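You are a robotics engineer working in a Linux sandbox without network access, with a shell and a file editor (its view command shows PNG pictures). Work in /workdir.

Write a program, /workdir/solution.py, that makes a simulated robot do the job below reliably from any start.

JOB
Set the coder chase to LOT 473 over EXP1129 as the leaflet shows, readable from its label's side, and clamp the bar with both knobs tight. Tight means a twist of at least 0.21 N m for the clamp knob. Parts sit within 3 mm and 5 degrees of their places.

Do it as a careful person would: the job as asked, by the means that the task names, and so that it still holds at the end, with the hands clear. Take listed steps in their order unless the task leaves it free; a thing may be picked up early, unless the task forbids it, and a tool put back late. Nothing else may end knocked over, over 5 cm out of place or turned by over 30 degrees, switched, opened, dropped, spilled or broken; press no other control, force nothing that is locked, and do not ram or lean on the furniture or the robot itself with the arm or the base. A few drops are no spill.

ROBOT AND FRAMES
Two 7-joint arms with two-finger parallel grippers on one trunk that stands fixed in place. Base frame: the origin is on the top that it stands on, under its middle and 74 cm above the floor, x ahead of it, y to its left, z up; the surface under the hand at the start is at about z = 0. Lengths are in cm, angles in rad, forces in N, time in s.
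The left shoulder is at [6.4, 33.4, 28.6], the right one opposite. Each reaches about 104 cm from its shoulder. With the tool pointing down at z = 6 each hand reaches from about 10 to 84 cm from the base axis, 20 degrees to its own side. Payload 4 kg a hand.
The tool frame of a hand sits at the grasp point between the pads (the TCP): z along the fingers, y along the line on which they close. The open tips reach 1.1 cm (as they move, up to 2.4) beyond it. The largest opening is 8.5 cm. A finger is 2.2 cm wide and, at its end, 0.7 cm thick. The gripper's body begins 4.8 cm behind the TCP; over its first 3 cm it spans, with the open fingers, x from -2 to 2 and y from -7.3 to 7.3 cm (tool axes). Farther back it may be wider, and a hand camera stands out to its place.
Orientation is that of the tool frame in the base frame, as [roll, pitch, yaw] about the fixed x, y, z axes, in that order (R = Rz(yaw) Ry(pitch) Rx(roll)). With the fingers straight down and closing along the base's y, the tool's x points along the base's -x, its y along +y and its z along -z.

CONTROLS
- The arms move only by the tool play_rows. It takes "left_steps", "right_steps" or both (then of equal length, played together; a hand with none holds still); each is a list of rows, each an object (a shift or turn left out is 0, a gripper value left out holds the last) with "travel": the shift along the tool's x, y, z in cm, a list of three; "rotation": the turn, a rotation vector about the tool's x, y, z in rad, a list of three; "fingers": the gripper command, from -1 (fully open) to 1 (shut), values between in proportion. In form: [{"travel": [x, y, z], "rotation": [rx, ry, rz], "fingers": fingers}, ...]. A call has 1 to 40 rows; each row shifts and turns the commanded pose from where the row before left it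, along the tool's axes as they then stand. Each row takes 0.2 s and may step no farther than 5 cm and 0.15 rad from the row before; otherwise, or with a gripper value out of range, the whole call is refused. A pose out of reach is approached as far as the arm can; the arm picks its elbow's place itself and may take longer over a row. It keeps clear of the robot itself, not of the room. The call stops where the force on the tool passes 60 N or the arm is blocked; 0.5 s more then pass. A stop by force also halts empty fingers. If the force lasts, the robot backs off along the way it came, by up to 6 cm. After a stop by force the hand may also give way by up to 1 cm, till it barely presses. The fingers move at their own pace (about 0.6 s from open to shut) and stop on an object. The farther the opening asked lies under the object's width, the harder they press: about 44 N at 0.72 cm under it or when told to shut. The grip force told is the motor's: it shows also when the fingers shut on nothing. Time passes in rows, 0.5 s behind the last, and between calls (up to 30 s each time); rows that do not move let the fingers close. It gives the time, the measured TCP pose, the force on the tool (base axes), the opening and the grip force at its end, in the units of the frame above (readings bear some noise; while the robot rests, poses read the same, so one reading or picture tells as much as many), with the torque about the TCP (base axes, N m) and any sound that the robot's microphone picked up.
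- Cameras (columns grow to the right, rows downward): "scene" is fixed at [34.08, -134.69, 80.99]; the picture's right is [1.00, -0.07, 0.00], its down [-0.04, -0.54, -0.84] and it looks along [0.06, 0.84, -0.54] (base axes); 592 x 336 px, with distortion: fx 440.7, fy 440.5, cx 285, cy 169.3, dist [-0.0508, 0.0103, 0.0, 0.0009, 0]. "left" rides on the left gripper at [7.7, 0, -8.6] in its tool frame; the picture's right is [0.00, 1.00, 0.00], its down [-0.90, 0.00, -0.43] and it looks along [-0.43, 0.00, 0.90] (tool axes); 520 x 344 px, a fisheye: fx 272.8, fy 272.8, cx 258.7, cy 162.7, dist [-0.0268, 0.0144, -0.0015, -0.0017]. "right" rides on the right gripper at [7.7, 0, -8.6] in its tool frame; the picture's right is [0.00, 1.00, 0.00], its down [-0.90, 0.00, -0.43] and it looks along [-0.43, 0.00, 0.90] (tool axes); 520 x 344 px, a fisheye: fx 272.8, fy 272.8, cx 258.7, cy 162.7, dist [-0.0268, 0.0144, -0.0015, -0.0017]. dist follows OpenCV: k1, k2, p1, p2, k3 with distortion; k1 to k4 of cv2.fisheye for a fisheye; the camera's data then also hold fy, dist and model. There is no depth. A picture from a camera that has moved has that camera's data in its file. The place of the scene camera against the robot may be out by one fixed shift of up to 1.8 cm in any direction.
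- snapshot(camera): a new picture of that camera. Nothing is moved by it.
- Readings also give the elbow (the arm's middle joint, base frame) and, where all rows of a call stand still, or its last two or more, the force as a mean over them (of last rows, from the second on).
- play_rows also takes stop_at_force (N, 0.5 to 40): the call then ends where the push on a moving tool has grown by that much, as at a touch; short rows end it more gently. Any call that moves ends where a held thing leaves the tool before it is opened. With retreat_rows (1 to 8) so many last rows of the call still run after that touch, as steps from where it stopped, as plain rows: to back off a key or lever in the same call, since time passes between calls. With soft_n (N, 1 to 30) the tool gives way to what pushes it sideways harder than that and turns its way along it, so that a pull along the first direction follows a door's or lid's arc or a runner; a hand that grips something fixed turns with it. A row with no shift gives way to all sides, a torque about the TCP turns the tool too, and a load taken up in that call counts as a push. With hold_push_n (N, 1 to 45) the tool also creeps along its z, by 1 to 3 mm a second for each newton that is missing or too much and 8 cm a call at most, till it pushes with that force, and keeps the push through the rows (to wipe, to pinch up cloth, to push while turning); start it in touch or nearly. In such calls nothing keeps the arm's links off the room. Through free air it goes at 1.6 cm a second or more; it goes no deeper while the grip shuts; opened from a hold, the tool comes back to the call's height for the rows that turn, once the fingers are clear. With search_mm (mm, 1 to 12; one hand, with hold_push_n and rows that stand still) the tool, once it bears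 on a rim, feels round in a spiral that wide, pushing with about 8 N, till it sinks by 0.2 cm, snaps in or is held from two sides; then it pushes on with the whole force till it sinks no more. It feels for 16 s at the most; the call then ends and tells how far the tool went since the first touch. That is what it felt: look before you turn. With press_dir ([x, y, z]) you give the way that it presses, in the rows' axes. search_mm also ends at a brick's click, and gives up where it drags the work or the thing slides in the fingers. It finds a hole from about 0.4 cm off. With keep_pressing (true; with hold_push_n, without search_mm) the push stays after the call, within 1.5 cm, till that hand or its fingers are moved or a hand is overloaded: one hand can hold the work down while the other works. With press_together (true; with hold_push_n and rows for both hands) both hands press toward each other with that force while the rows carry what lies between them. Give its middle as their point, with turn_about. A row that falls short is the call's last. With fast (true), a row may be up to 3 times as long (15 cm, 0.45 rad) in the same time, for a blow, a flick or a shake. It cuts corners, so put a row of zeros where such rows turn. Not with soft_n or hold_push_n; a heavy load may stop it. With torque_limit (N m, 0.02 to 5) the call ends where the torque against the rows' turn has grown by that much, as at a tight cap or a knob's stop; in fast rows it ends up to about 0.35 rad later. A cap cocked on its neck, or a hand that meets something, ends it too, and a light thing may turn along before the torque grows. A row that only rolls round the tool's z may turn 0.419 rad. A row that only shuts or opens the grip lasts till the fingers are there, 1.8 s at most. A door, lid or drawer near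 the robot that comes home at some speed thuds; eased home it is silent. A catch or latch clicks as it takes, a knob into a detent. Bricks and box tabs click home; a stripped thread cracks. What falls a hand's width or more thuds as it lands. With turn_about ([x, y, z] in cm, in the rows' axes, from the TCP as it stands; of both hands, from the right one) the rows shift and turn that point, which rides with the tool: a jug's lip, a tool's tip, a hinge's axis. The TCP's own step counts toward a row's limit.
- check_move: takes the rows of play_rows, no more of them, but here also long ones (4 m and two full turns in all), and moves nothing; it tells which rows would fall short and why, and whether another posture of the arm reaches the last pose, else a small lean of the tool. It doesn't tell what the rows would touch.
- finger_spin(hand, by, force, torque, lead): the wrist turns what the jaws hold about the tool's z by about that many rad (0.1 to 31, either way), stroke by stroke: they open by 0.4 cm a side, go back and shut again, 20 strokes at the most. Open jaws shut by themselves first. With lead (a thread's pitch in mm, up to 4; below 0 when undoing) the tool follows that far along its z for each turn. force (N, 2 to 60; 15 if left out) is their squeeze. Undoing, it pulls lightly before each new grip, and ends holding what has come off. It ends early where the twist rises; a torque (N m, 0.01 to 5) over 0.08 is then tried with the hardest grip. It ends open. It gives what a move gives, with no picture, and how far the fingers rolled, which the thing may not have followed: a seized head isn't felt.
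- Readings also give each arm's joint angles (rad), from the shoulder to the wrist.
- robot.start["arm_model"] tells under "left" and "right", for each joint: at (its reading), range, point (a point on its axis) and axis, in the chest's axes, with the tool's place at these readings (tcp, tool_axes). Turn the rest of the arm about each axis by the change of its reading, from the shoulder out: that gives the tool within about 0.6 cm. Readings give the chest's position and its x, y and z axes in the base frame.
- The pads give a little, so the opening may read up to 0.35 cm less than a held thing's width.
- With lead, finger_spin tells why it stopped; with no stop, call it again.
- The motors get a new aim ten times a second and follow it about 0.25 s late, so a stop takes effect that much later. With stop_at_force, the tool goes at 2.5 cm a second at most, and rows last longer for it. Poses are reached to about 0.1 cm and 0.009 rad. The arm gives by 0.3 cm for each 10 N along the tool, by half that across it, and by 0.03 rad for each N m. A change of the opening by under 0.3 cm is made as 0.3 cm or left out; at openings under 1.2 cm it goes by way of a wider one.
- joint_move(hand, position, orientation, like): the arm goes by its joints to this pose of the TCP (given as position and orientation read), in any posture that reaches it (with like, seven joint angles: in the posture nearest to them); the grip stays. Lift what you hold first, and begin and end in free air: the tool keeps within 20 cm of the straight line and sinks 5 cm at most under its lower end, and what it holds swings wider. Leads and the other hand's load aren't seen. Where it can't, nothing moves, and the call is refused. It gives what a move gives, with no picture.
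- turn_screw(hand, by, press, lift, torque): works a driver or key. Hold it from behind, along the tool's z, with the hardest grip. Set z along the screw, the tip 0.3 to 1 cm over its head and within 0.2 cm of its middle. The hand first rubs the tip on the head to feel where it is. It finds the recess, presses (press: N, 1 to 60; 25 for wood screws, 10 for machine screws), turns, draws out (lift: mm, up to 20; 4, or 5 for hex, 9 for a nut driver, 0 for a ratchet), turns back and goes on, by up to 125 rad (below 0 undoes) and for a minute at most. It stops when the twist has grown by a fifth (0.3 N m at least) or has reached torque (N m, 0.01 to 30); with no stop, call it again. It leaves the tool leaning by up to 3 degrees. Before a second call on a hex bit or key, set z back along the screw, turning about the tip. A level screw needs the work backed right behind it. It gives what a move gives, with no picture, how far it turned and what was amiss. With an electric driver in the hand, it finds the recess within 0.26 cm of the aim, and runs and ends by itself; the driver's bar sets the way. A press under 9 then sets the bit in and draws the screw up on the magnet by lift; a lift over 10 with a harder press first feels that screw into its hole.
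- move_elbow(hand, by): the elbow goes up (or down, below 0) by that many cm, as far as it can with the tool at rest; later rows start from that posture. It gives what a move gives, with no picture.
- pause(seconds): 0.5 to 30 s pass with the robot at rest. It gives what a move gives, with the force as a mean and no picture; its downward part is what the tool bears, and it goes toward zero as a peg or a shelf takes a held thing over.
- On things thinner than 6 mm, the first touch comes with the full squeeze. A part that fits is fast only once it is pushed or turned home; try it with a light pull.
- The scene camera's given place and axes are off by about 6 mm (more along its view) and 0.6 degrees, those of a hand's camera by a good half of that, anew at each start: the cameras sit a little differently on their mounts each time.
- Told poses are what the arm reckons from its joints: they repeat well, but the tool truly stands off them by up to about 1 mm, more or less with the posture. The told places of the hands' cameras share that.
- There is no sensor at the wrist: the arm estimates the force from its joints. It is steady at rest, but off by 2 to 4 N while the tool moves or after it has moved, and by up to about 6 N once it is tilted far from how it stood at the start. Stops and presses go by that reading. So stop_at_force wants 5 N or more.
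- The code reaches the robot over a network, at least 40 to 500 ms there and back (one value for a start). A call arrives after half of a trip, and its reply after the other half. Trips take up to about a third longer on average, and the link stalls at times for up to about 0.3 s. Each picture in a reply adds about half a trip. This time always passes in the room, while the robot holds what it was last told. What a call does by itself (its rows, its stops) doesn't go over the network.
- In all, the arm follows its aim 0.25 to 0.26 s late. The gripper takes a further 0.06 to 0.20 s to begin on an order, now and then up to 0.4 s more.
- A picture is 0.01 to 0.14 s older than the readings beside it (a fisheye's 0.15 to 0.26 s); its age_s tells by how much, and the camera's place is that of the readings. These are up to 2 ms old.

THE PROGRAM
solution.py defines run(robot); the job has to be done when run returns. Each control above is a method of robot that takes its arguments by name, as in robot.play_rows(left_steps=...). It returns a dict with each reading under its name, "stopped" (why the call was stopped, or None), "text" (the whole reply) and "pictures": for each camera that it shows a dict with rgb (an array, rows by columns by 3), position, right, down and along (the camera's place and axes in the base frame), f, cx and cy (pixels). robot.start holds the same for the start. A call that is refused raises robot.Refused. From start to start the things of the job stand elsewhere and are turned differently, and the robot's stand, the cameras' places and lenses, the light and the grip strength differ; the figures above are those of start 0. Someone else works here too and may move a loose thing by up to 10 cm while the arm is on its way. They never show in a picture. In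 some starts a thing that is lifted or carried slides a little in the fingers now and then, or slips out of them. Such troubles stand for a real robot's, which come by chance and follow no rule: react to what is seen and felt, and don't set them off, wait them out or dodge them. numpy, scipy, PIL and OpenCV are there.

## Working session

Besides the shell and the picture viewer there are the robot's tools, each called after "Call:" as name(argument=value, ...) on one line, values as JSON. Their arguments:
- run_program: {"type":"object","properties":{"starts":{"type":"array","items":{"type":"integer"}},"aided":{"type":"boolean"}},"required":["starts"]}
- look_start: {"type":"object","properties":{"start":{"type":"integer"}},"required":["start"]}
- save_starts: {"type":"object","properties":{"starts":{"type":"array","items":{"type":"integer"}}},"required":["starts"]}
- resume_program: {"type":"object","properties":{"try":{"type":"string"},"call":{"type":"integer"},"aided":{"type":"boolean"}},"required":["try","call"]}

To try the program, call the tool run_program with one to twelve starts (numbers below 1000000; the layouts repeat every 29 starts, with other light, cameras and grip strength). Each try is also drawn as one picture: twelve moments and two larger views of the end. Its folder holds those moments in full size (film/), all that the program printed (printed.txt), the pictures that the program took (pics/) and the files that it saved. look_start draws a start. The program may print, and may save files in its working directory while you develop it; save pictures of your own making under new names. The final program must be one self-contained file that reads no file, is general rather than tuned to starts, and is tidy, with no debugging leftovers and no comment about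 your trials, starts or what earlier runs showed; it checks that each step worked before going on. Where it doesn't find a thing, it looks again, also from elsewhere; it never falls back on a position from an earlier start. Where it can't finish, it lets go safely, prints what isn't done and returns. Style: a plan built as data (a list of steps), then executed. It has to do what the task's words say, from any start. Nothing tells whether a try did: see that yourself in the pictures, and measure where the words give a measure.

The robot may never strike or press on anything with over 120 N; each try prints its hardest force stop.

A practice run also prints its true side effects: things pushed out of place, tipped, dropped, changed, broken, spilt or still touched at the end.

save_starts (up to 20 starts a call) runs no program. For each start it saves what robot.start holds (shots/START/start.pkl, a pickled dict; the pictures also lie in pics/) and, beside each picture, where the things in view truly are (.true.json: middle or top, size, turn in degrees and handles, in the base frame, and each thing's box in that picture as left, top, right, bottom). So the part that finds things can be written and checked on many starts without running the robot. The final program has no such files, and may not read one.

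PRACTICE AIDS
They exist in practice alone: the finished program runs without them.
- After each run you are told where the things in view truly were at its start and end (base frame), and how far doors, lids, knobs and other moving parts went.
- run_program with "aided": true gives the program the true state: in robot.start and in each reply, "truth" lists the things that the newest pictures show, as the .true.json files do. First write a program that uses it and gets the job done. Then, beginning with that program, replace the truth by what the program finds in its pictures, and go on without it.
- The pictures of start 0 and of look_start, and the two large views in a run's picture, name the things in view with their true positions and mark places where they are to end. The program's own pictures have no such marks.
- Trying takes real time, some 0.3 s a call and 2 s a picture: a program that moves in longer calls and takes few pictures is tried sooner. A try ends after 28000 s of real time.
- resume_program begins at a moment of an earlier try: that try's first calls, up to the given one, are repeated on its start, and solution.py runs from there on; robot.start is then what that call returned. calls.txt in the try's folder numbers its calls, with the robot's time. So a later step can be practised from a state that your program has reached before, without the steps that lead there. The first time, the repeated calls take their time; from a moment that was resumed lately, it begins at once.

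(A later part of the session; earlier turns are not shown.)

View /workdir/tmp/m0.png

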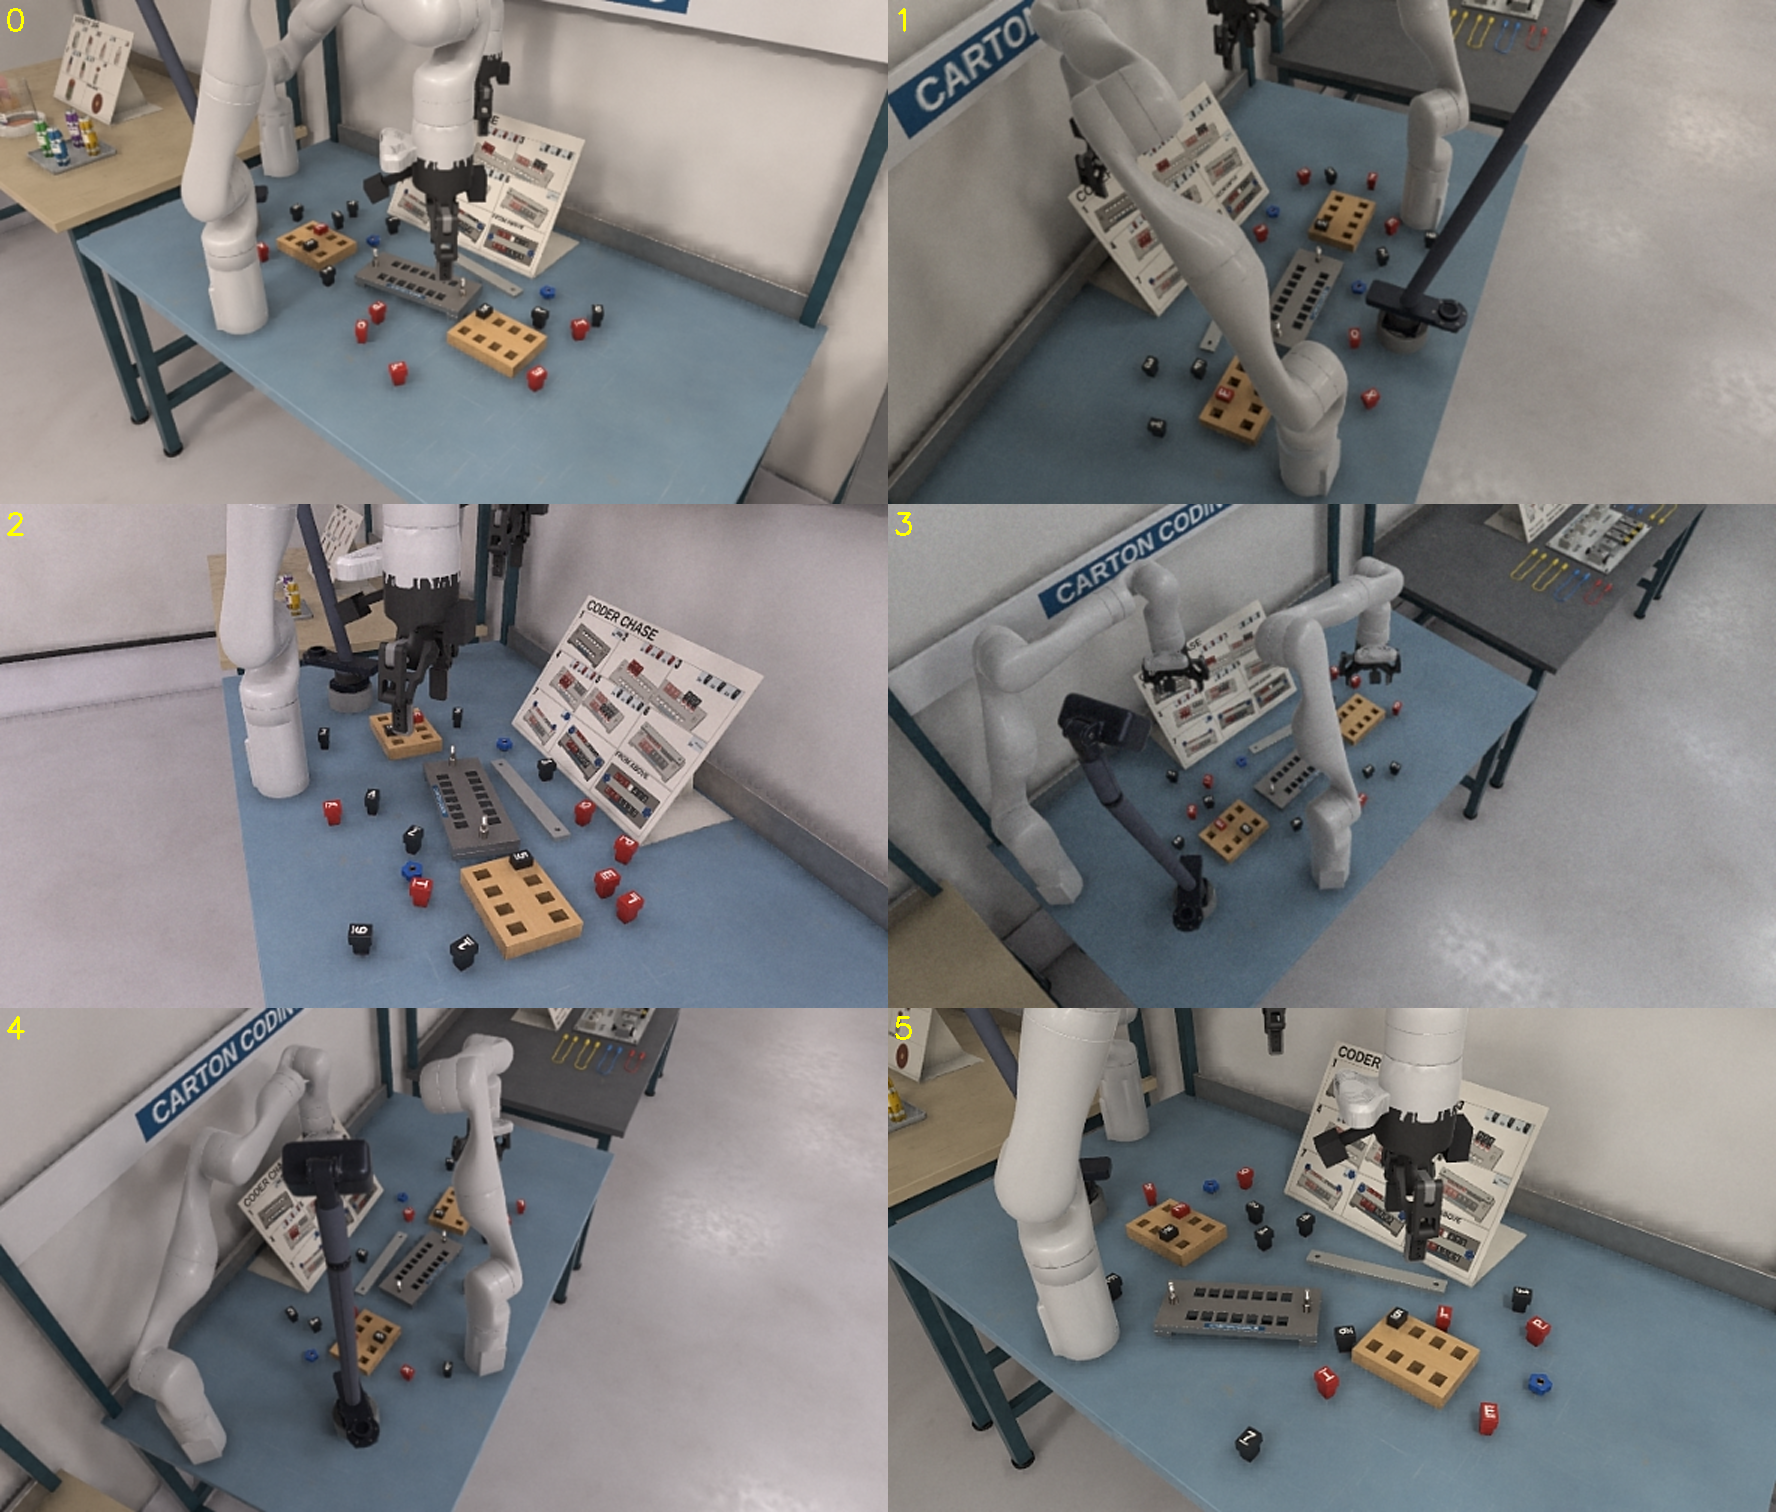

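View /workdir/tmp/m6.png

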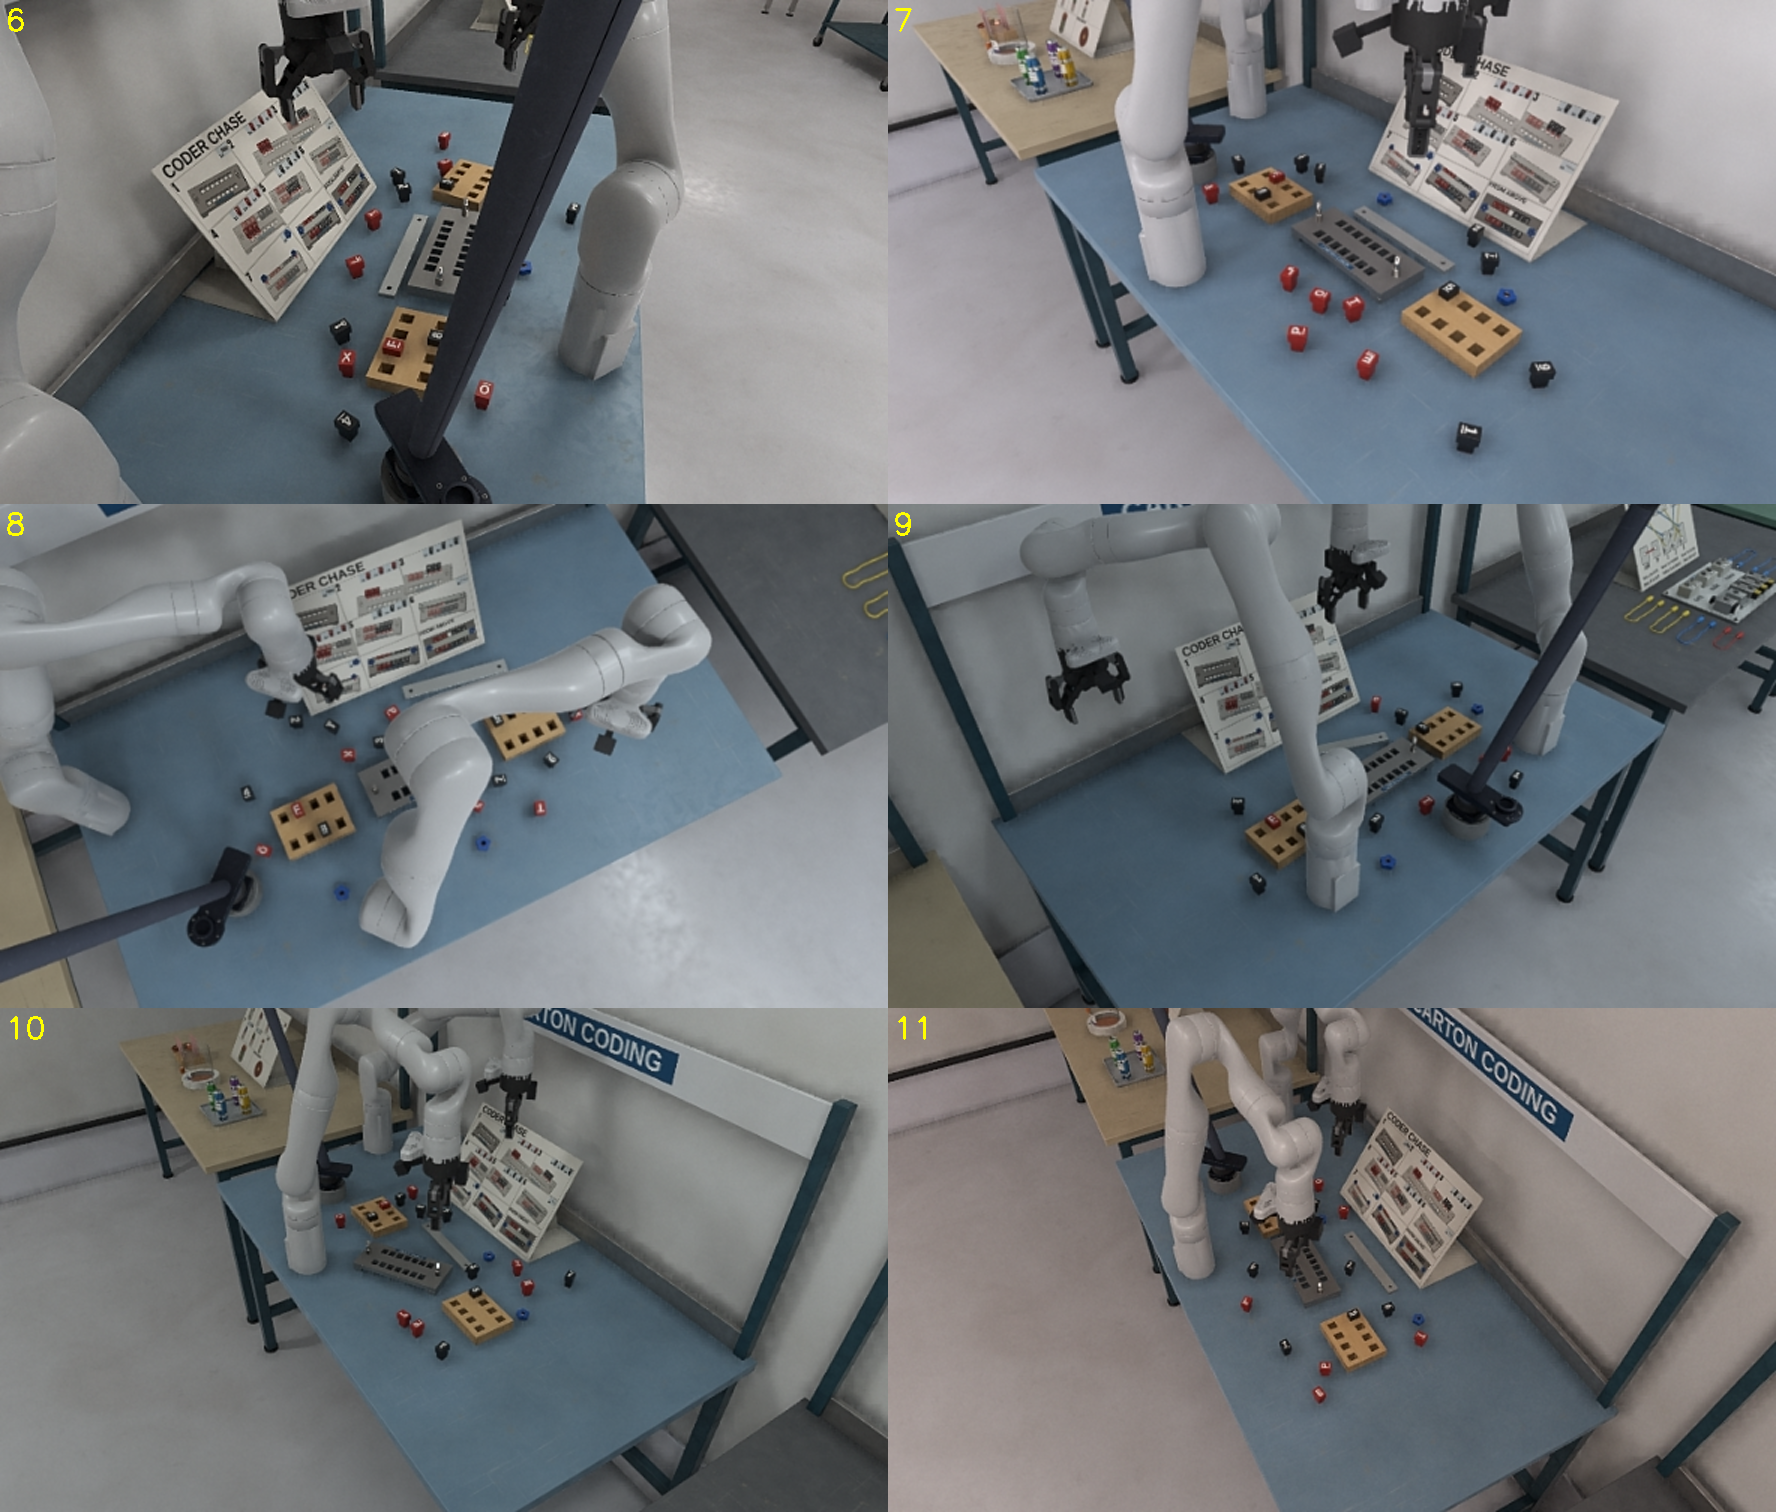

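View /workdir/tmp/m12.png

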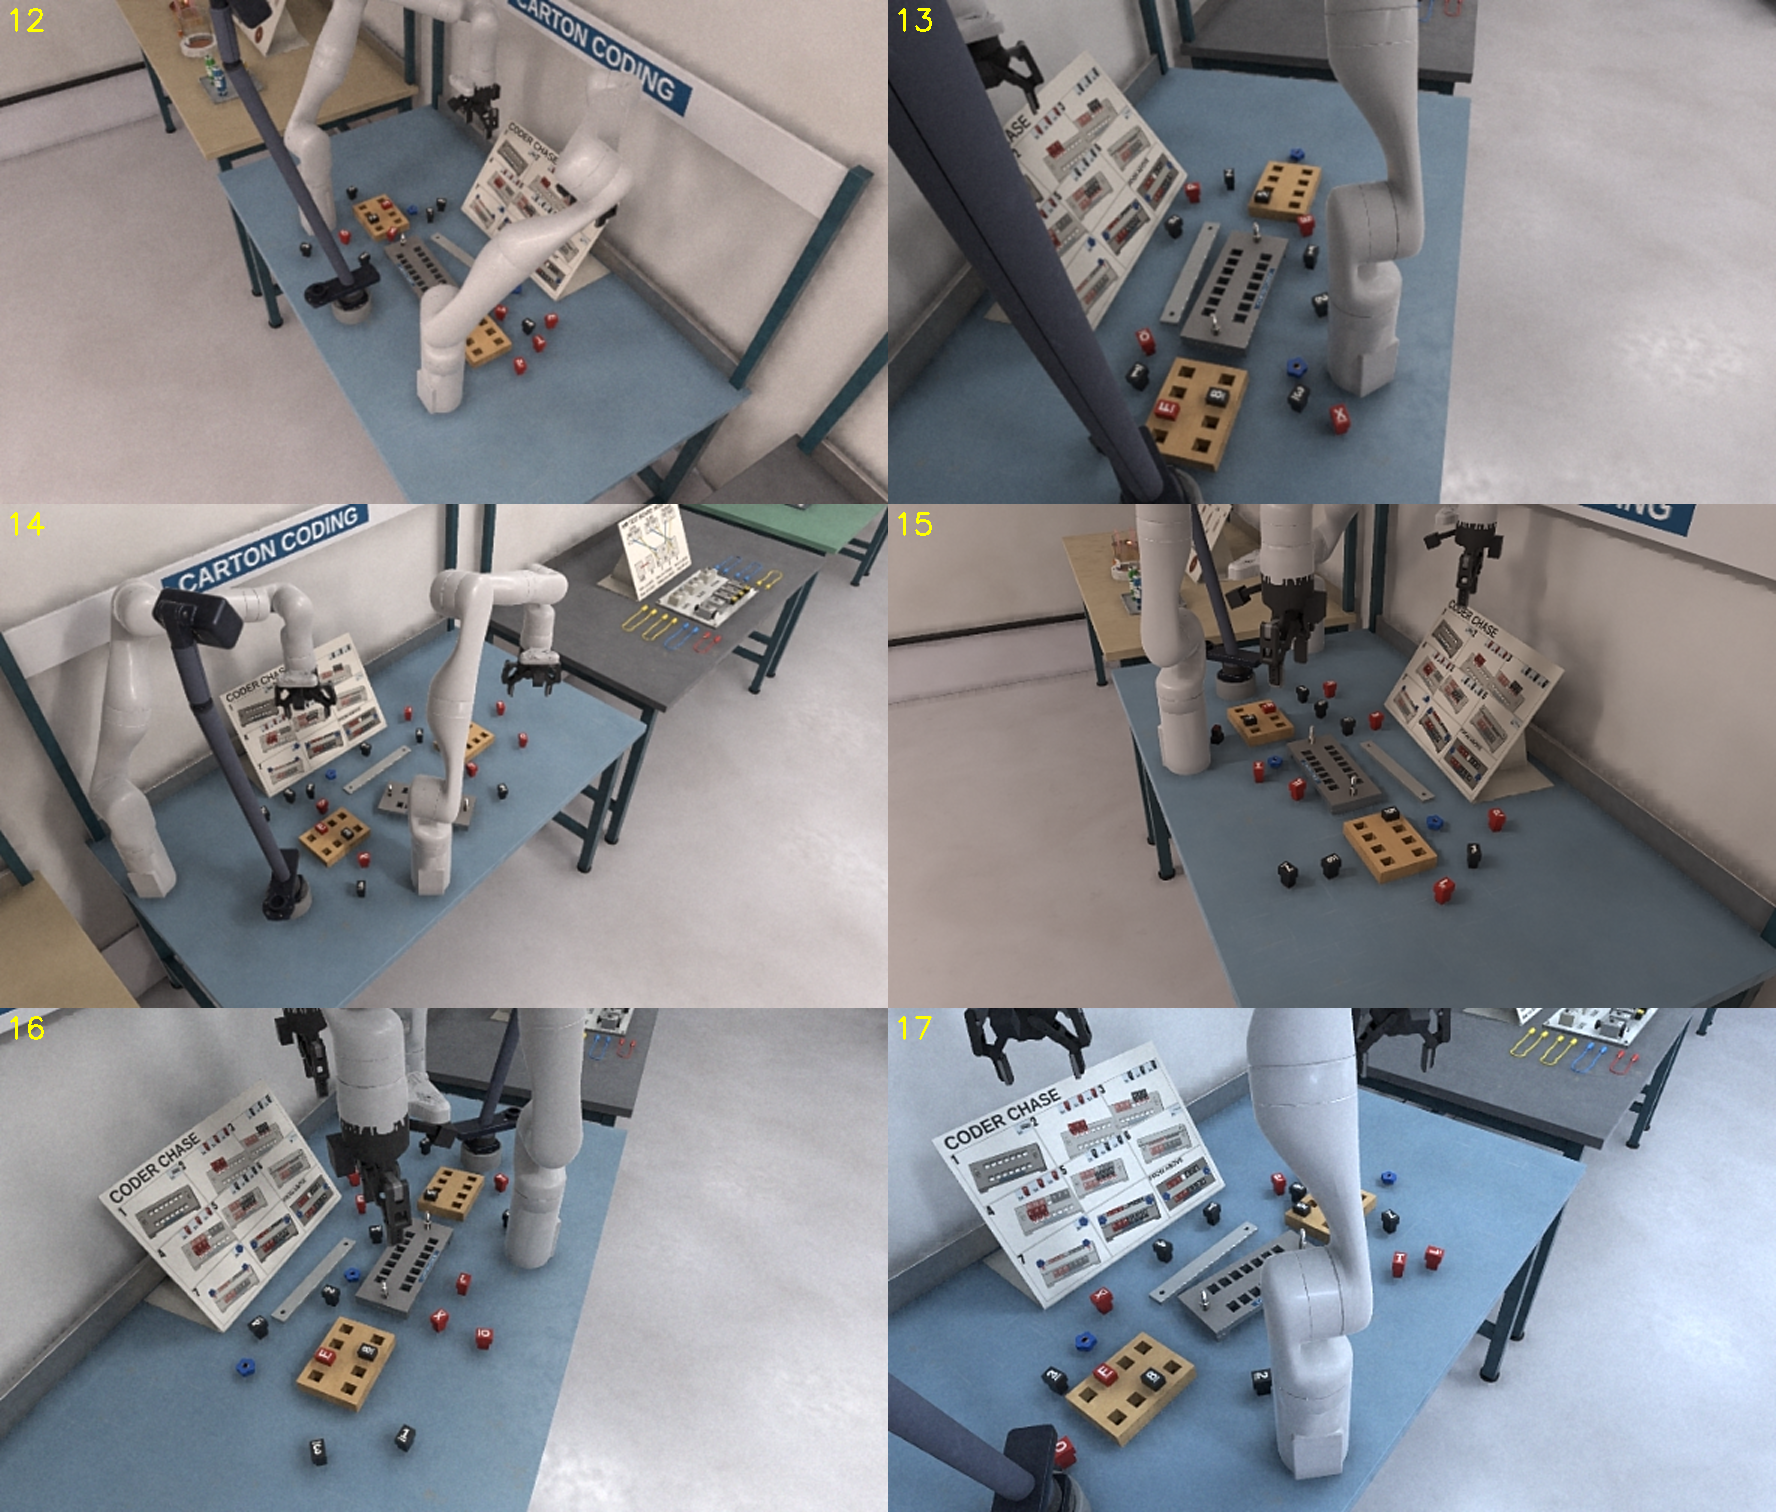

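Call:
look_start(start=18)

```text
time: 0.0
left_position: [41.71, 61.34, 30.79]
left_orientation: [3.14, 0.002, 3.142]
left_contact_force: [0.0, 0.0, 0.0]
left_moment: [0.0, 0.0, 0.0]
left_gripper_width: 8.53
left_gripper_force: 0.1
left_joint angles: [-0.414, 0.363, 0.382, 1.426, -0.136, 1.375, -2.342]
left_elbow: [19.61, 39.59, 67.79]
right_position: [37.22, 5.15, 32.41]
right_orientation: [3.141, 0.0, -3.14]
right_contact_force: [0.0, 0.0, 0.0]
right_moment: [0.0, 0.0, 0.0]
right_gripper_width: 8.53
right_gripper_force: 0.0
right_joint angles: [0.883, 0.442, 0.002, 1.232, 0.0, 1.468, 2.26]
right_elbow: [17.92, -19.39, 66.59]
chest position: [-0.0, 0.01, 28.57]
chest axes: [[1.0, 0.0004, 0.0], [-0.0004, 1.0, 0.0], [0.0, 0.0, 1.0]]
pictures: runs/003_start18/pics/000_scene.png, runs/003_start18/pics/000_right.png, runs/003_start18/pics/000_left.png
```

View /workdir/runs/003_start18/pics/000_scene.png

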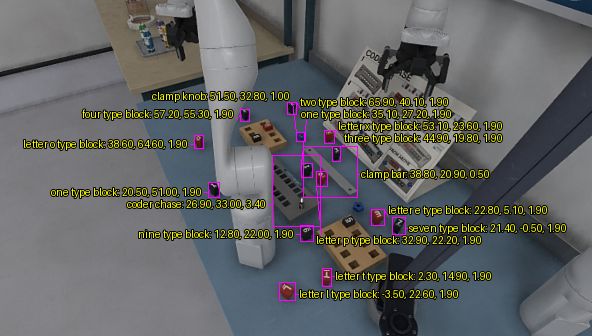

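```bash
cd /workdir; ls runs runs/*; python3 -c "
import pickle, numpy as np
for s in range(29):
    st=pickle.load(open(f'shots/{s}/start.pkl','rb'))
    p=st['pictures']['scene']
    print(s,p['position'],p['along'],p['dist'],p['model'], st['pictures']['left']['dist'])
"; python3 -c "
import json
d=json.load(open('/workdir/shots/28/pics/000_scene.true.json'))
for t in d['things']: print(t)" | tail -5
```

```text
runs:
003_start18

runs/003_start18:
pics
0 [  34.08 -134.69   80.99] [ 0.0576  0.8392 -0.5407] [-0.0508  0.0103  0.      0.0009  0.    ] radial [-0.0268  0.0144 -0.0015 -0.0017]
1 [-12.98  75.18 108.83] [ 0.2566 -0.618  -0.7431] [-0.0508  0.0103  0.      0.0009  0.    ] radial [-0.0268  0.0144 -0.0015 -0.0017]
2 [ 64.38 -97.02  57.63] [-0.3551  0.7632 -0.5399] [-0.0508  0.0103  0.      0.0009  0.    ] radial [-0.0268  0.0144 -0.0015 -0.0017]
3 [-66.67 -26.2  151.12] [ 0.5868 -0.0334 -0.809 ] [-0.0508  0.0103  0.      0.0009  0.    ] radial [-0.0268  0.0144 -0.0015 -0.0017]
4 [-70.62   5.8  136.36] [ 0.6161 -0.2139 -0.758 ] [-0.0508  0.0103  0.      0.0009  0.    ] radial [-0.0268  0.0144 -0.0015 -0.0017]
5 [  30.93 -105.16   70.22] [ 0.0987  0.7737 -0.6258] [-0.0508  0.0103  0.      0.0009  0.    ] radial [-0.0268  0.0144 -0.0015 -0.0017]
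6 [-26.    14.17  66.31] [ 0.6647 -0.381  -0.6427] [-0.0508  0.0103  0.      0.0009  0.    ] radial [-0.0268  0.0144 -0.0015 -0.0017]
7 [  36.83 -105.95   64.07] [-0.0625  0.7807 -0.6218] [-0.0508  0.0103  0.      0.0009  0.    ] radial [-0.0268  0.0144 -0.0015 -0.0017]
8 [  1.54 -41.68 137.28] [ 0.2663  0.094  -0.9593] [-0.0508  0.0103  0.      0.0009  0.    ] radial [-0.0268  0.0144 -0.0015 -0.0017]
9 [-51.14  85.72 105.88] [ 0.5596 -0.4955 -0.6643] [-0.0508  0.0103  0.      0.0009  0.    ] radial [-0.0268  0.0144 -0.0015 -0.0017]
10 [  68.52 -160.02  110.35] [-0.1707  0.7739 -0.6098] [-0.0508  0.0103  0.      0.0009  0.    ] radial [-0.0268  0.0144 -0.0015 -0.0017]
11 [  73.12 -132.04  140.44] [-0.1972  0.608  -0.7691] [-0.0508  0.0103  0.      0.0009  0.    ] radial [-0.0268  0.0144 -0.0015 -0.0017]
12 [ -38.68 -101.64  129.55] [ 0.3587  0.6058 -0.7101] [-0.0508  0.0103  0.      0.0009  0.    ] radial [-0.0268  0.0144 -0.0015 -0.0017]
13 [-32.97  -2.42  74.43] [ 0.5992 -0.3765 -0.7065] [-0.0508  0.0103  0.      0.0009  0.    ] radial [-0.0268  0.0144 -0.0015 -0.0017]
14 [-88.64 -30.95 132.29] [ 0.7139 -0.01   -0.7002] [-0.0508  0.0103  0.      0.0009  0.    ] radial [-0.0268  0.0144 -0.0015 -0.0017]
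15 [  74.14 -130.49   77.47] [-0.3168  0.7799 -0.5398] [-0.0508  0.0103  0.      0.0009  0.    ] radial [-0.0268  0.0144 -0.0015 -0.0017]
16 [54.26 95.49 75.57] [-0.2695 -0.6442 -0.7158] [-0.0508  0.0103  0.      0.0009  0.    ] radial [-0.0268  0.0144 -0.0015 -0.0017]
17 [-35.95 -26.47  74.35] [ 0.7112 -0.1099 -0.6944] [-0.0508  0.0103  0.      0.0009  0.    ] radial [-0.0268  0.0144 -0.0015 -0.0017]
18 [-34.76  13.16  74.77] [ 0.684   0.1896 -0.7044] [-0.0508  0.0103  0.      0.0009  0.    ] radial [-0.0268  0.0144 -0.0015 -0.0017]
19 [-21.67 -28.92  87.37] [ 0.5733  0.0087 -0.8193] [-0.0508  0.0103  0.      0.0009  0.    ] radial [-0.0268  0.0144 -0.0015 -0.0017]
20 [ 73.22 -90.94  68.99] [-0.4408  0.6253 -0.644 ] [-0.0508  0.0103  0.      0.0009  0.    ] radial [-0.0268  0.0144 -0.0015 -0.0017]
21 [-107.51   29.19  116.73] [ 0.7846 -0.0236 -0.6196] [-0.0508  0.0103  0.      0.0009  0.    ] radial [-0.0268  0.0144 -0.0015 -0.0017]
22 [-24.16 -12.16  84.66] [ 0.5749 -0.2065 -0.7918] [-0.0508  0.0103  0.      0.0009  0.    ] radial [-0.0268  0.0144 -0.0015 -0.0017]
23 [  56.41 -103.12   64.3 ] [-0.2575  0.7748 -0.5774] [-0.0508  0.0103  0.      0.0009  0.    ] radial [-0.0268  0.0144 -0.0015 -0.0017]
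24 [-1.77 25.97 99.88] [ 0.288  -0.2694 -0.919 ] [-0.0508  0.0103  0.      0.0009  0.    ] radial [-0.0268  0.0144 -0.0015 -0.0017]
25 [-13.96 -11.07  93.57] [ 0.4523 -0.1737 -0.8748] [-0.0508  0.0103  0.      0.0009  0.    ] radial [-0.0268  0.0144 -0.0015 -0.0017]
26 [-64.32 -33.35 100.48] [ 0.7281 -0.0026 -0.6854] [-0.0508  0.0103  0.      0.0009  0.    ] radial [-0.0268  0.0144 -0.0015 -0.0017]
27 [ 60.26 -99.03  65.65] [-0.2604  0.7161 -0.6476] [-0.0508  0.0103  0.      0.0009  0.    ] radial [-0.0268  0.0144 -0.0015 -0.0017]
28 [36.64 98.2  76.59] [-0.1495 -0.6783 -0.7194] [-0.0508  0.0103  0.      0.0009  0.    ] radial [-0.0268  0.0144 -0.0015 -0.0017]
{'name': 'two type block', 'centre': [35.9, 59.2, 1.9], 'size': [2.0, 2.8, 3.8], 'yaw': 52.0, 'tilt': 0, 'foot_top_z': [0.0, 3.8], 'box': [233, 287, 252, 308]}
{'name': 'nine type block', 'centre': [9.7, -6.3, 1.9], 'size': [2.0, 2.8, 3.8], 'yaw': -15.0, 'tilt': 0, 'foot_top_z': [0.0, 3.8], 'box': [290, 80, 297, 94]}
{'name': 'clamp bar', 'centre': [36.0, 19.6, 0.5], 'size': [23.6, 3.0, 1.0], 'yaw': -134.0, 'tilt': 0, 'foot_top_z': [0.0, 1.0], 'box': [184, 132, 250, 194]}
{'name': 'clamp knob', 'centre': [27.4, 58.8, 1.0], 'size': [3.1, 3.0, 1.9], 'yaw': 147.0, 'tilt': 0, 'foot_top_z': [0.0, 1.9], 'box': [279, 281, 294, 298]}
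{'name': 'clamp knob', 'centre': [27.1, -1.2, 1.0], 'size': [3.1, 3.0, 1.9], 'yaw': -127.0, 'tilt': 0, 'foot_top_z': [0.0, 1.9], 'box': [238, 102, 246, 112]}
```

```bash
cd /workdir; mkdir -p dev; cat > dev/base.py <<'EOF'
import math, pickle, time
import numpy as np, cv2
from scipy.spatial.transform import Rotation as Rot

def pose_of(r, hand):
    return np.array(r[hand+'_position'],float), Rot.from_euler('xyz', r[hand+'_orientation']).as_matrix()

def down(yaw):
    """tool pointing down; yaw = direction of tool x (camera side) in base frame"""
    c,s=math.cos(yaw),math.sin(yaw)
    return np.array([[c,s,0],[s,-c,0],[0,0,-1.]])

def rows_between(p0,R0,p1,R1,step=4.5,turn=0.14,fingers=None,nmin=1):
    rv=Rot.from_matrix(R0.T@R1).as_rotvec()
    n=max(nmin,int(math.ceil(np.linalg.norm(p1-p0)/step)),int(math.ceil(np.linalg.norm(rv)/turn)))
    rows=[];R=R0
    for i in range(n):
        row={'travel':(R.T@(p1-p0)/n).tolist(),'rotation':(rv/n).tolist()}
        if fingers is not None: row['fingers']=fingers
        rows.append(row); R=R@Rot.from_rotvec(rv/n).as_matrix()
    return rows

CAM_P=np.array([7.7,0,-8.6])
CAM_R=np.array([[0,1,0],[-0.9026,0,-0.4305],[-0.4305,0,0.9026]]).T

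def tool_for_cam(cp,look,up):
    al=np.array(look,float)-cp; al/=np.linalg.norm(al)
    rt=np.cross(al,up); rt/=np.linalg.norm(rt); dn=np.cross(al,rt)
    Rc=np.array([rt,dn,al]).T
    R=Rc@CAM_R.T
    return cp-R@CAM_P,R

def project(pic,P):
    P=np.asarray(P,float); d=P-np.asarray(pic['position'])
    x=d@np.asarray(pic['right']);y=d@np.asarray(pic['down']);z=d@np.asarray(pic['along'])
    k=pic['dist']
    if pic['model']=='fisheye':
        r=np.hypot(x,y);th=np.arctan2(r,z);t2=th*th
        s=th*(1+t2*(k[0]+t2*(k[1]+t2*(k[2]+t2*k[3]))))/np.maximum(r,1e-9)
        u,v=x*s,y*s
    else:
        a,b=x/z,y/z;r2=a*a+b*b;g=1+r2*(k[0]+r2*(k[1]+r2*k[4]))
        u=a*g+2*k[2]*a*b+k[3]*(r2+2*a*a);v=b*g+k[2]*(r2+2*b*b)+2*k[3]*a*b
    return np.stack([pic['cx']+pic['f']*u,pic['cy']+pic['fy']*v],-1)

def rays(pic,uv):
    uv=np.asarray(uv,float).reshape(-1,1,2)
    K=np.array([[pic['f'],0,pic['cx']],[0,pic['fy'],pic['cy']],[0,0,1]])
    if pic['model']=='fisheye': n=cv2.fisheye.undistortPoints(uv,K,np.asarray(pic['dist'],float))
    else: n=cv2.undistortPoints(uv,K,np.asarray(pic['dist'],float))
    n=n.reshape(-1,2)
    d=n[:,:1]*np.asarray(pic['right'])+n[:,1:]*np.asarray(pic['down'])+np.asarray(pic['along'])
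    return d/np.linalg.norm(d,axis=1,keepdims=True)

def onplane(pic,uv,z):
    d=rays(pic,uv);c=np.asarray(pic['position'])
    return c+d*((z-c[2])/d[:,2:])

def warp(pic,origin,ex,ey,w,h,res):
    """view of plane: origin at centre, ex to the right, ey up"""
    xs=(np.arange(int(w/res))+.5)*res-w/2; ys=h/2-(np.arange(int(h/res))+.5)*res
    P=np.asarray(origin,float)+xs[None,:,None]*np.asarray(ex,float)+ys[:,None,None]*np.asarray(ey,float)
    uv=project(pic,P).astype(np.float32)
    return cv2.remap(pic['rgb'],uv[...,0],uv[...,1],cv2.INTER_CUBIC)

def triang(obs):
    A=np.zeros((3,3));b=np.zeros(3)
    for pic,uv in obs:
        d=rays(pic,uv)[0];M=np.eye(3)-np.outer(d,d);A+=M;b+=M@np.asarray(pic['position'])
    return np.linalg.solve(A,b)
EOF
python3 -c "
import sys; sys.path.insert(0,'dev')
from base import *
st=pickle.load(open('shots/0/start.pkl','rb'))['pictures']
print(onplane(st['scene'],[[777/3,430/3],[1067/3,553/3],[1158/3,485/3]],0))
print(triang([(st['scene'],[1169/3,281/3]),(st['left'],[615/3,1040/3])]))
print(onplane(st['left'],[[478/3,487/3]],0),onplane(st['right'],[[1312/3,635/3]],0))
st=pickle.load(open('shots/2/start.pkl','rb'))['pictures']
print(onplane(st['scene'],[[513/1.5,(722-504)/1.5],[642/1.5,(842-504)/1.5],[733/1.5,(817-504)/1.5]],0))
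"
```

```text
[[ 34.22635164   9.6240113    0.        ]
 [ 64.86737665 -19.51772664   0.        ]
 [ 78.31894095  -6.47693595   0.        ]]
[ 73.44897939 -13.03793912  26.59397113]
[[ 63.70610644 -23.76070946   0.        ]] [[ 64.82674781 -22.27287353   0.        ]]
[[ 36.90005226   4.79401901   0.        ]
 [ 66.7478114  -23.40806534   0.        ]
 [ 79.77528759 -10.66479057   0.        ]]
```

```bash
cd /workdir; cat > dev/ex1.py <<'EOF'
def run(robot):
    S={'r':robot.start}; keep={}
    def go(hand,p,R,fingers=None):
        p0,R0=pose_of(S['r'],hand)
        rows=rows_between(p0,R0,np.array(p,float),R,fingers=fingers)
        t=time.time()
        for i in range(0,len(rows),40):
            S['r']=robot.play_rows(**{hand+'_steps':rows[i:i+40]})
        p1,R1=pose_of(S['r'],hand)
        print('go',hand,np.round(p,1),'err',np.round(p1-p,2),np.round(Rot.from_matrix(R.T@R1).as_rotvec(),3),S['r']['stopped'],S['r']['time'],list(S['r']['pictures']),round(time.time()-t,1),S['r'][hand+'_joint angles'])
    def snap(name,hand):
        r=robot.snapshot(camera=hand); keep[name]=r['pictures'][hand]; keep[name]['reply']={k:v for k,v in r.items() if k!='pictures'}
    go('left',[25,30,38],down(math.pi))
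    print(S['r']['text'])
    u=np.array([.727,-.687,0]);v=np.array([.687,.727,0]);z=np.array([0,0,1.])
    c0=np.array([51.8,-9.3,0]); up=v*.42+z*.907; n=-v*.907+z*.42
    for i,(a,b,d) in enumerate([(0,15,33),(-12,21,19),(0,21,19),(12,21,19),(12,9,19),(0,9,19),(-12,9,19)]):
        t=c0+a*u+b*up
        m=n+0.35*z; m/=np.linalg.norm(m)
        p,R=tool_for_cam(t+m*d,t,z)
        go('right',p,R); snap('leaf%d'%i,'right')
    ch=np.array([38.7,-26.4,2.0])
    go('right',[38,-28,25],down(math.radians(225)))
    for i,(off,tg) in enumerate([([-8,-8,24],[0,0,0]),([-3,-3,20],[0,0,0]),([-14,-12,13],[0,0,0]),([-3,-18,13],[5,-8,0])]):
        p,R=tool_for_cam(ch+off,ch+tg,z if i>1 else v)
        go('right',p,R); snap('chase%d'%i,'right')
    b=np.array([37.6,-58.9,2.])
    for i,off in enumerate([[-14,-4,11],[-4,-14,11],[-3,-3,18]]):
        p,R=tool_for_cam(b+off,b,z)
        go('right',p,R); snap('block%d'%i,'right')
    pickle.dump(keep,open('ex1.pkl','wb'))
EOF
cat dev/base.py dev/ex1.py > solution.py
```

```text
(no output)
```

Call:
run_program(starts=[2], aided=true)

```text
start 2: the program ran to its end; ended at 40 s after 30 calls; force stops 0; side effects: none; picture: runs/004_start2/film.png
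truly, at the start (base frame, cm): coder chase middle [38.7, -26.4, 3.4], turned -54.0 degrees; letter l type block middle [66.8, -39.7, 1.9], turned 143.0 degrees; letter o type block middle [57.2, -21.6, 1.9], turned -26.0 degrees; letter t type block middle [40.9, -48.6, 1.9], turned -77.0 degrees; four type block middle [24.8, -33.5, 1.9], turned 18.0 degrees; seven type block middle [35.2, -39.3, 1.9], turned 176.0 degrees; three type block middle [5.7, -19.2, 1.9], turned 28.0 degrees; letter e type block middle [63.3, -36.4, 1.9], turned -44.0 degrees; letter x type block middle [20.4, -38.6, 1.9], turned -51.0 degrees; letter p type block middle [64.6, -28.1, 1.9], turned -110.0 degrees; one type block middle [48.3, -11.7, 1.9], turned -50.0 degrees; one type block middle [49.8, -55.5, 1.9], turned 151.0 degrees; two type block middle [26.2, 0.1, 1.9], turned -161.0 degrees; nine type block middle [37.6, -58.9, 1.9], turned -66.0 degrees; clamp bar middle [46.9, -19.0, 0.5], turned -46.0 degrees; clamp knob middle [38.2, -4.9, 1.0], turned -69.0 degrees
truly, at the end (base frame, cm): coder chase middle [38.7, -26.4, 3.4], turned -54.0 degrees; letter l type block middle [66.8, -39.7, 1.9], turned 143.0 degrees; letter o type block middle [57.2, -21.6, 1.9], turned -26.0 degrees; letter t type block middle [41.9, -55.4, 1.9], turned 86.0 degrees; four type block middle [24.8, -33.5, 1.9], turned 18.0 degrees; seven type block middle [34.2, -46.4, 1.9], turned -167.0 degrees; three type block middle [5.7, -19.2, 1.9], turned 28.0 degrees; letter e type block middle [63.3, -36.4, 1.9], turned -44.0 degrees; letter x type block middle [20.4, -38.6, 1.9], turned -51.0 degrees; letter p type block middle [64.6, -28.1, 1.9], turned -110.0 degrees; one type block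 middle [48.3, -11.7, 1.9], turned -50.0 degrees; one type block middle [49.8, -55.5, 1.9], turned 151.0 degrees; two type block middle [26.2, 0.1, 1.9], turned -161.0 degrees; nine type block middle [37.5, -58.9, 1.9], turned -62.0 degrees; clamp bar middle [46.9, -19.0, 0.5], turned -46.0 degrees; clamp knob middle [38.2, -4.9, 1.0], turned -69.0 degrees
.0, -0.01]
right_gripper_width: 8.53
right_gripper_force: 0.1
right_joint angles: [0.236, 0.213, 0.791, 1.712, -0.157, 1.281, -2.553]
right_elbow: [15.31, -31.51, 69.6]
left joints allow a turn about the tool's z of: [1.571, -6.283]
chest position: [0.0, 0.0, 28.59]
chest axes: [[1.0, 0.0, 0.0], [0.0, 1.0, 0.0], [0.0, 0.0, 1.0]]
go right [ 43.2 -18.4  25.3] err [-0.63 -6.51  0.92] [ 0.326 -0.141 -0.426] None 6.9 [] 2.4 [0.305, 0.775, 1.393, 2.313, -1.267, 2.051, -3.065]
go right [43.5 -0.6 21.7] err [ -1.06 -22.4    4.05] [ 0.299 -0.127 -0.399] None 8.0 [] 0.6 [0.344, 0.78, 1.384, 2.381, -1.311, 2.037, -3.067]
go right [52.3 -8.8 21.7] err [ -9.72 -14.01   4.07] [ 0.299 -0.125 -0.399] None 9.1 [] 0.6 [0.349, 0.778, 1.384, 2.382, -1.316, 2.035, -3.07]
go right [ 61.  -17.   21.7] err [-18.48  -5.76   3.95] [ 0.301 -0.126 -0.399] None 10.2 [] 0.6 [0.346, 0.782, 1.381, 2.382, -1.316, 2.035, -3.067]
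go right [ 57.5 -20.7  10.8] err [-13.68  -1.99  13.43] [ 0.266 -0.11  -0.362] None 11.4 [] 0.6 [0.316, 0.84, 1.319, 2.395, -1.393, 2.053, -3.067]
go right [ 48.8 -12.5  10.8] err [0.03 0.06 0.01] [0.    0.006 0.003] None 15.8 [] 2.1 [-0.476, 1.283, -0.524, 2.513, -2.4, 1.283, -2.344]
go right [40.1 -4.2 10.8] err [ 8.05 -7.44  0.06] [-0.001  0.006  0.002] None 17.7 [] 0.9 [-0.689, 1.52, -0.86, 2.531, -2.623, 1.079, -1.929]
go right [ 38 -28  25] err [-0.05 -0.06  0.04] [ 0.002 -0.002 -0.005] None 23.6 [] 3.4 [-0.742, 1.037, -1.997, 1.922, -2.222, -1.731, -0.56]
go right [ 32.  -33.2  14.6] err [0.46 0.31 0.83] [ 0.101 -0.005 -0.202] None 28.7 [] 3.0 [-1.84, 1.075, -1.435, 2.527, -2.573, -0.351, -2.019]
go right [ 35.1 -30.1  10.5] err [-2.46 -2.72  4.73] [ 0.07   0.217 -0.211] None 29.9 [] 0.8 [-1.822, 1.047, -1.408, 2.531, -2.609, -0.321, -1.988]
go right [ 30.2 -33.7   6. ] err [2.57 0.82 9.07] [ 0.24  -0.509 -0.219] None 31.0 [] 0.7 [-1.824, 1.07, -1.396, 2.527, -2.601, -0.323, -1.977]
go right [ 39.1 -40.1   4.8] err [-0.04 -0.07 -0.06] [-0.007  0.009  0.005] None 32.7 [] 1.3 [-1.906, 1.74, -1.162, 2.135, -2.52, -0.564, -1.655]
go right [ 30.2 -61.    3.7] err [ 0.04 -0.02  0.16] [ 0.002 -0.002 -0.002] None 35.0 [] 1.4 [-2.498, 1.878, -1.185, 1.962, -2.646, -0.691, -1.471]
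go right [ 35.5 -66.3   3.7] err [0.04 0.03 0.03] [ 0.003  0.001 -0.001] None 37.6 [] 1.3 [-1.543, 1.813, -1.37, 0.723, -2.749, -1.981, -1.122]
go right [ 34.2 -62.3   8.5] err [-0.04  0.01  0.04] [-0.006 -0.005  0.   ] None 40.0 [] 1.3 [-1.934, 1.262, -1.309, 1.813, -2.505, -0.958, -1.836]
```

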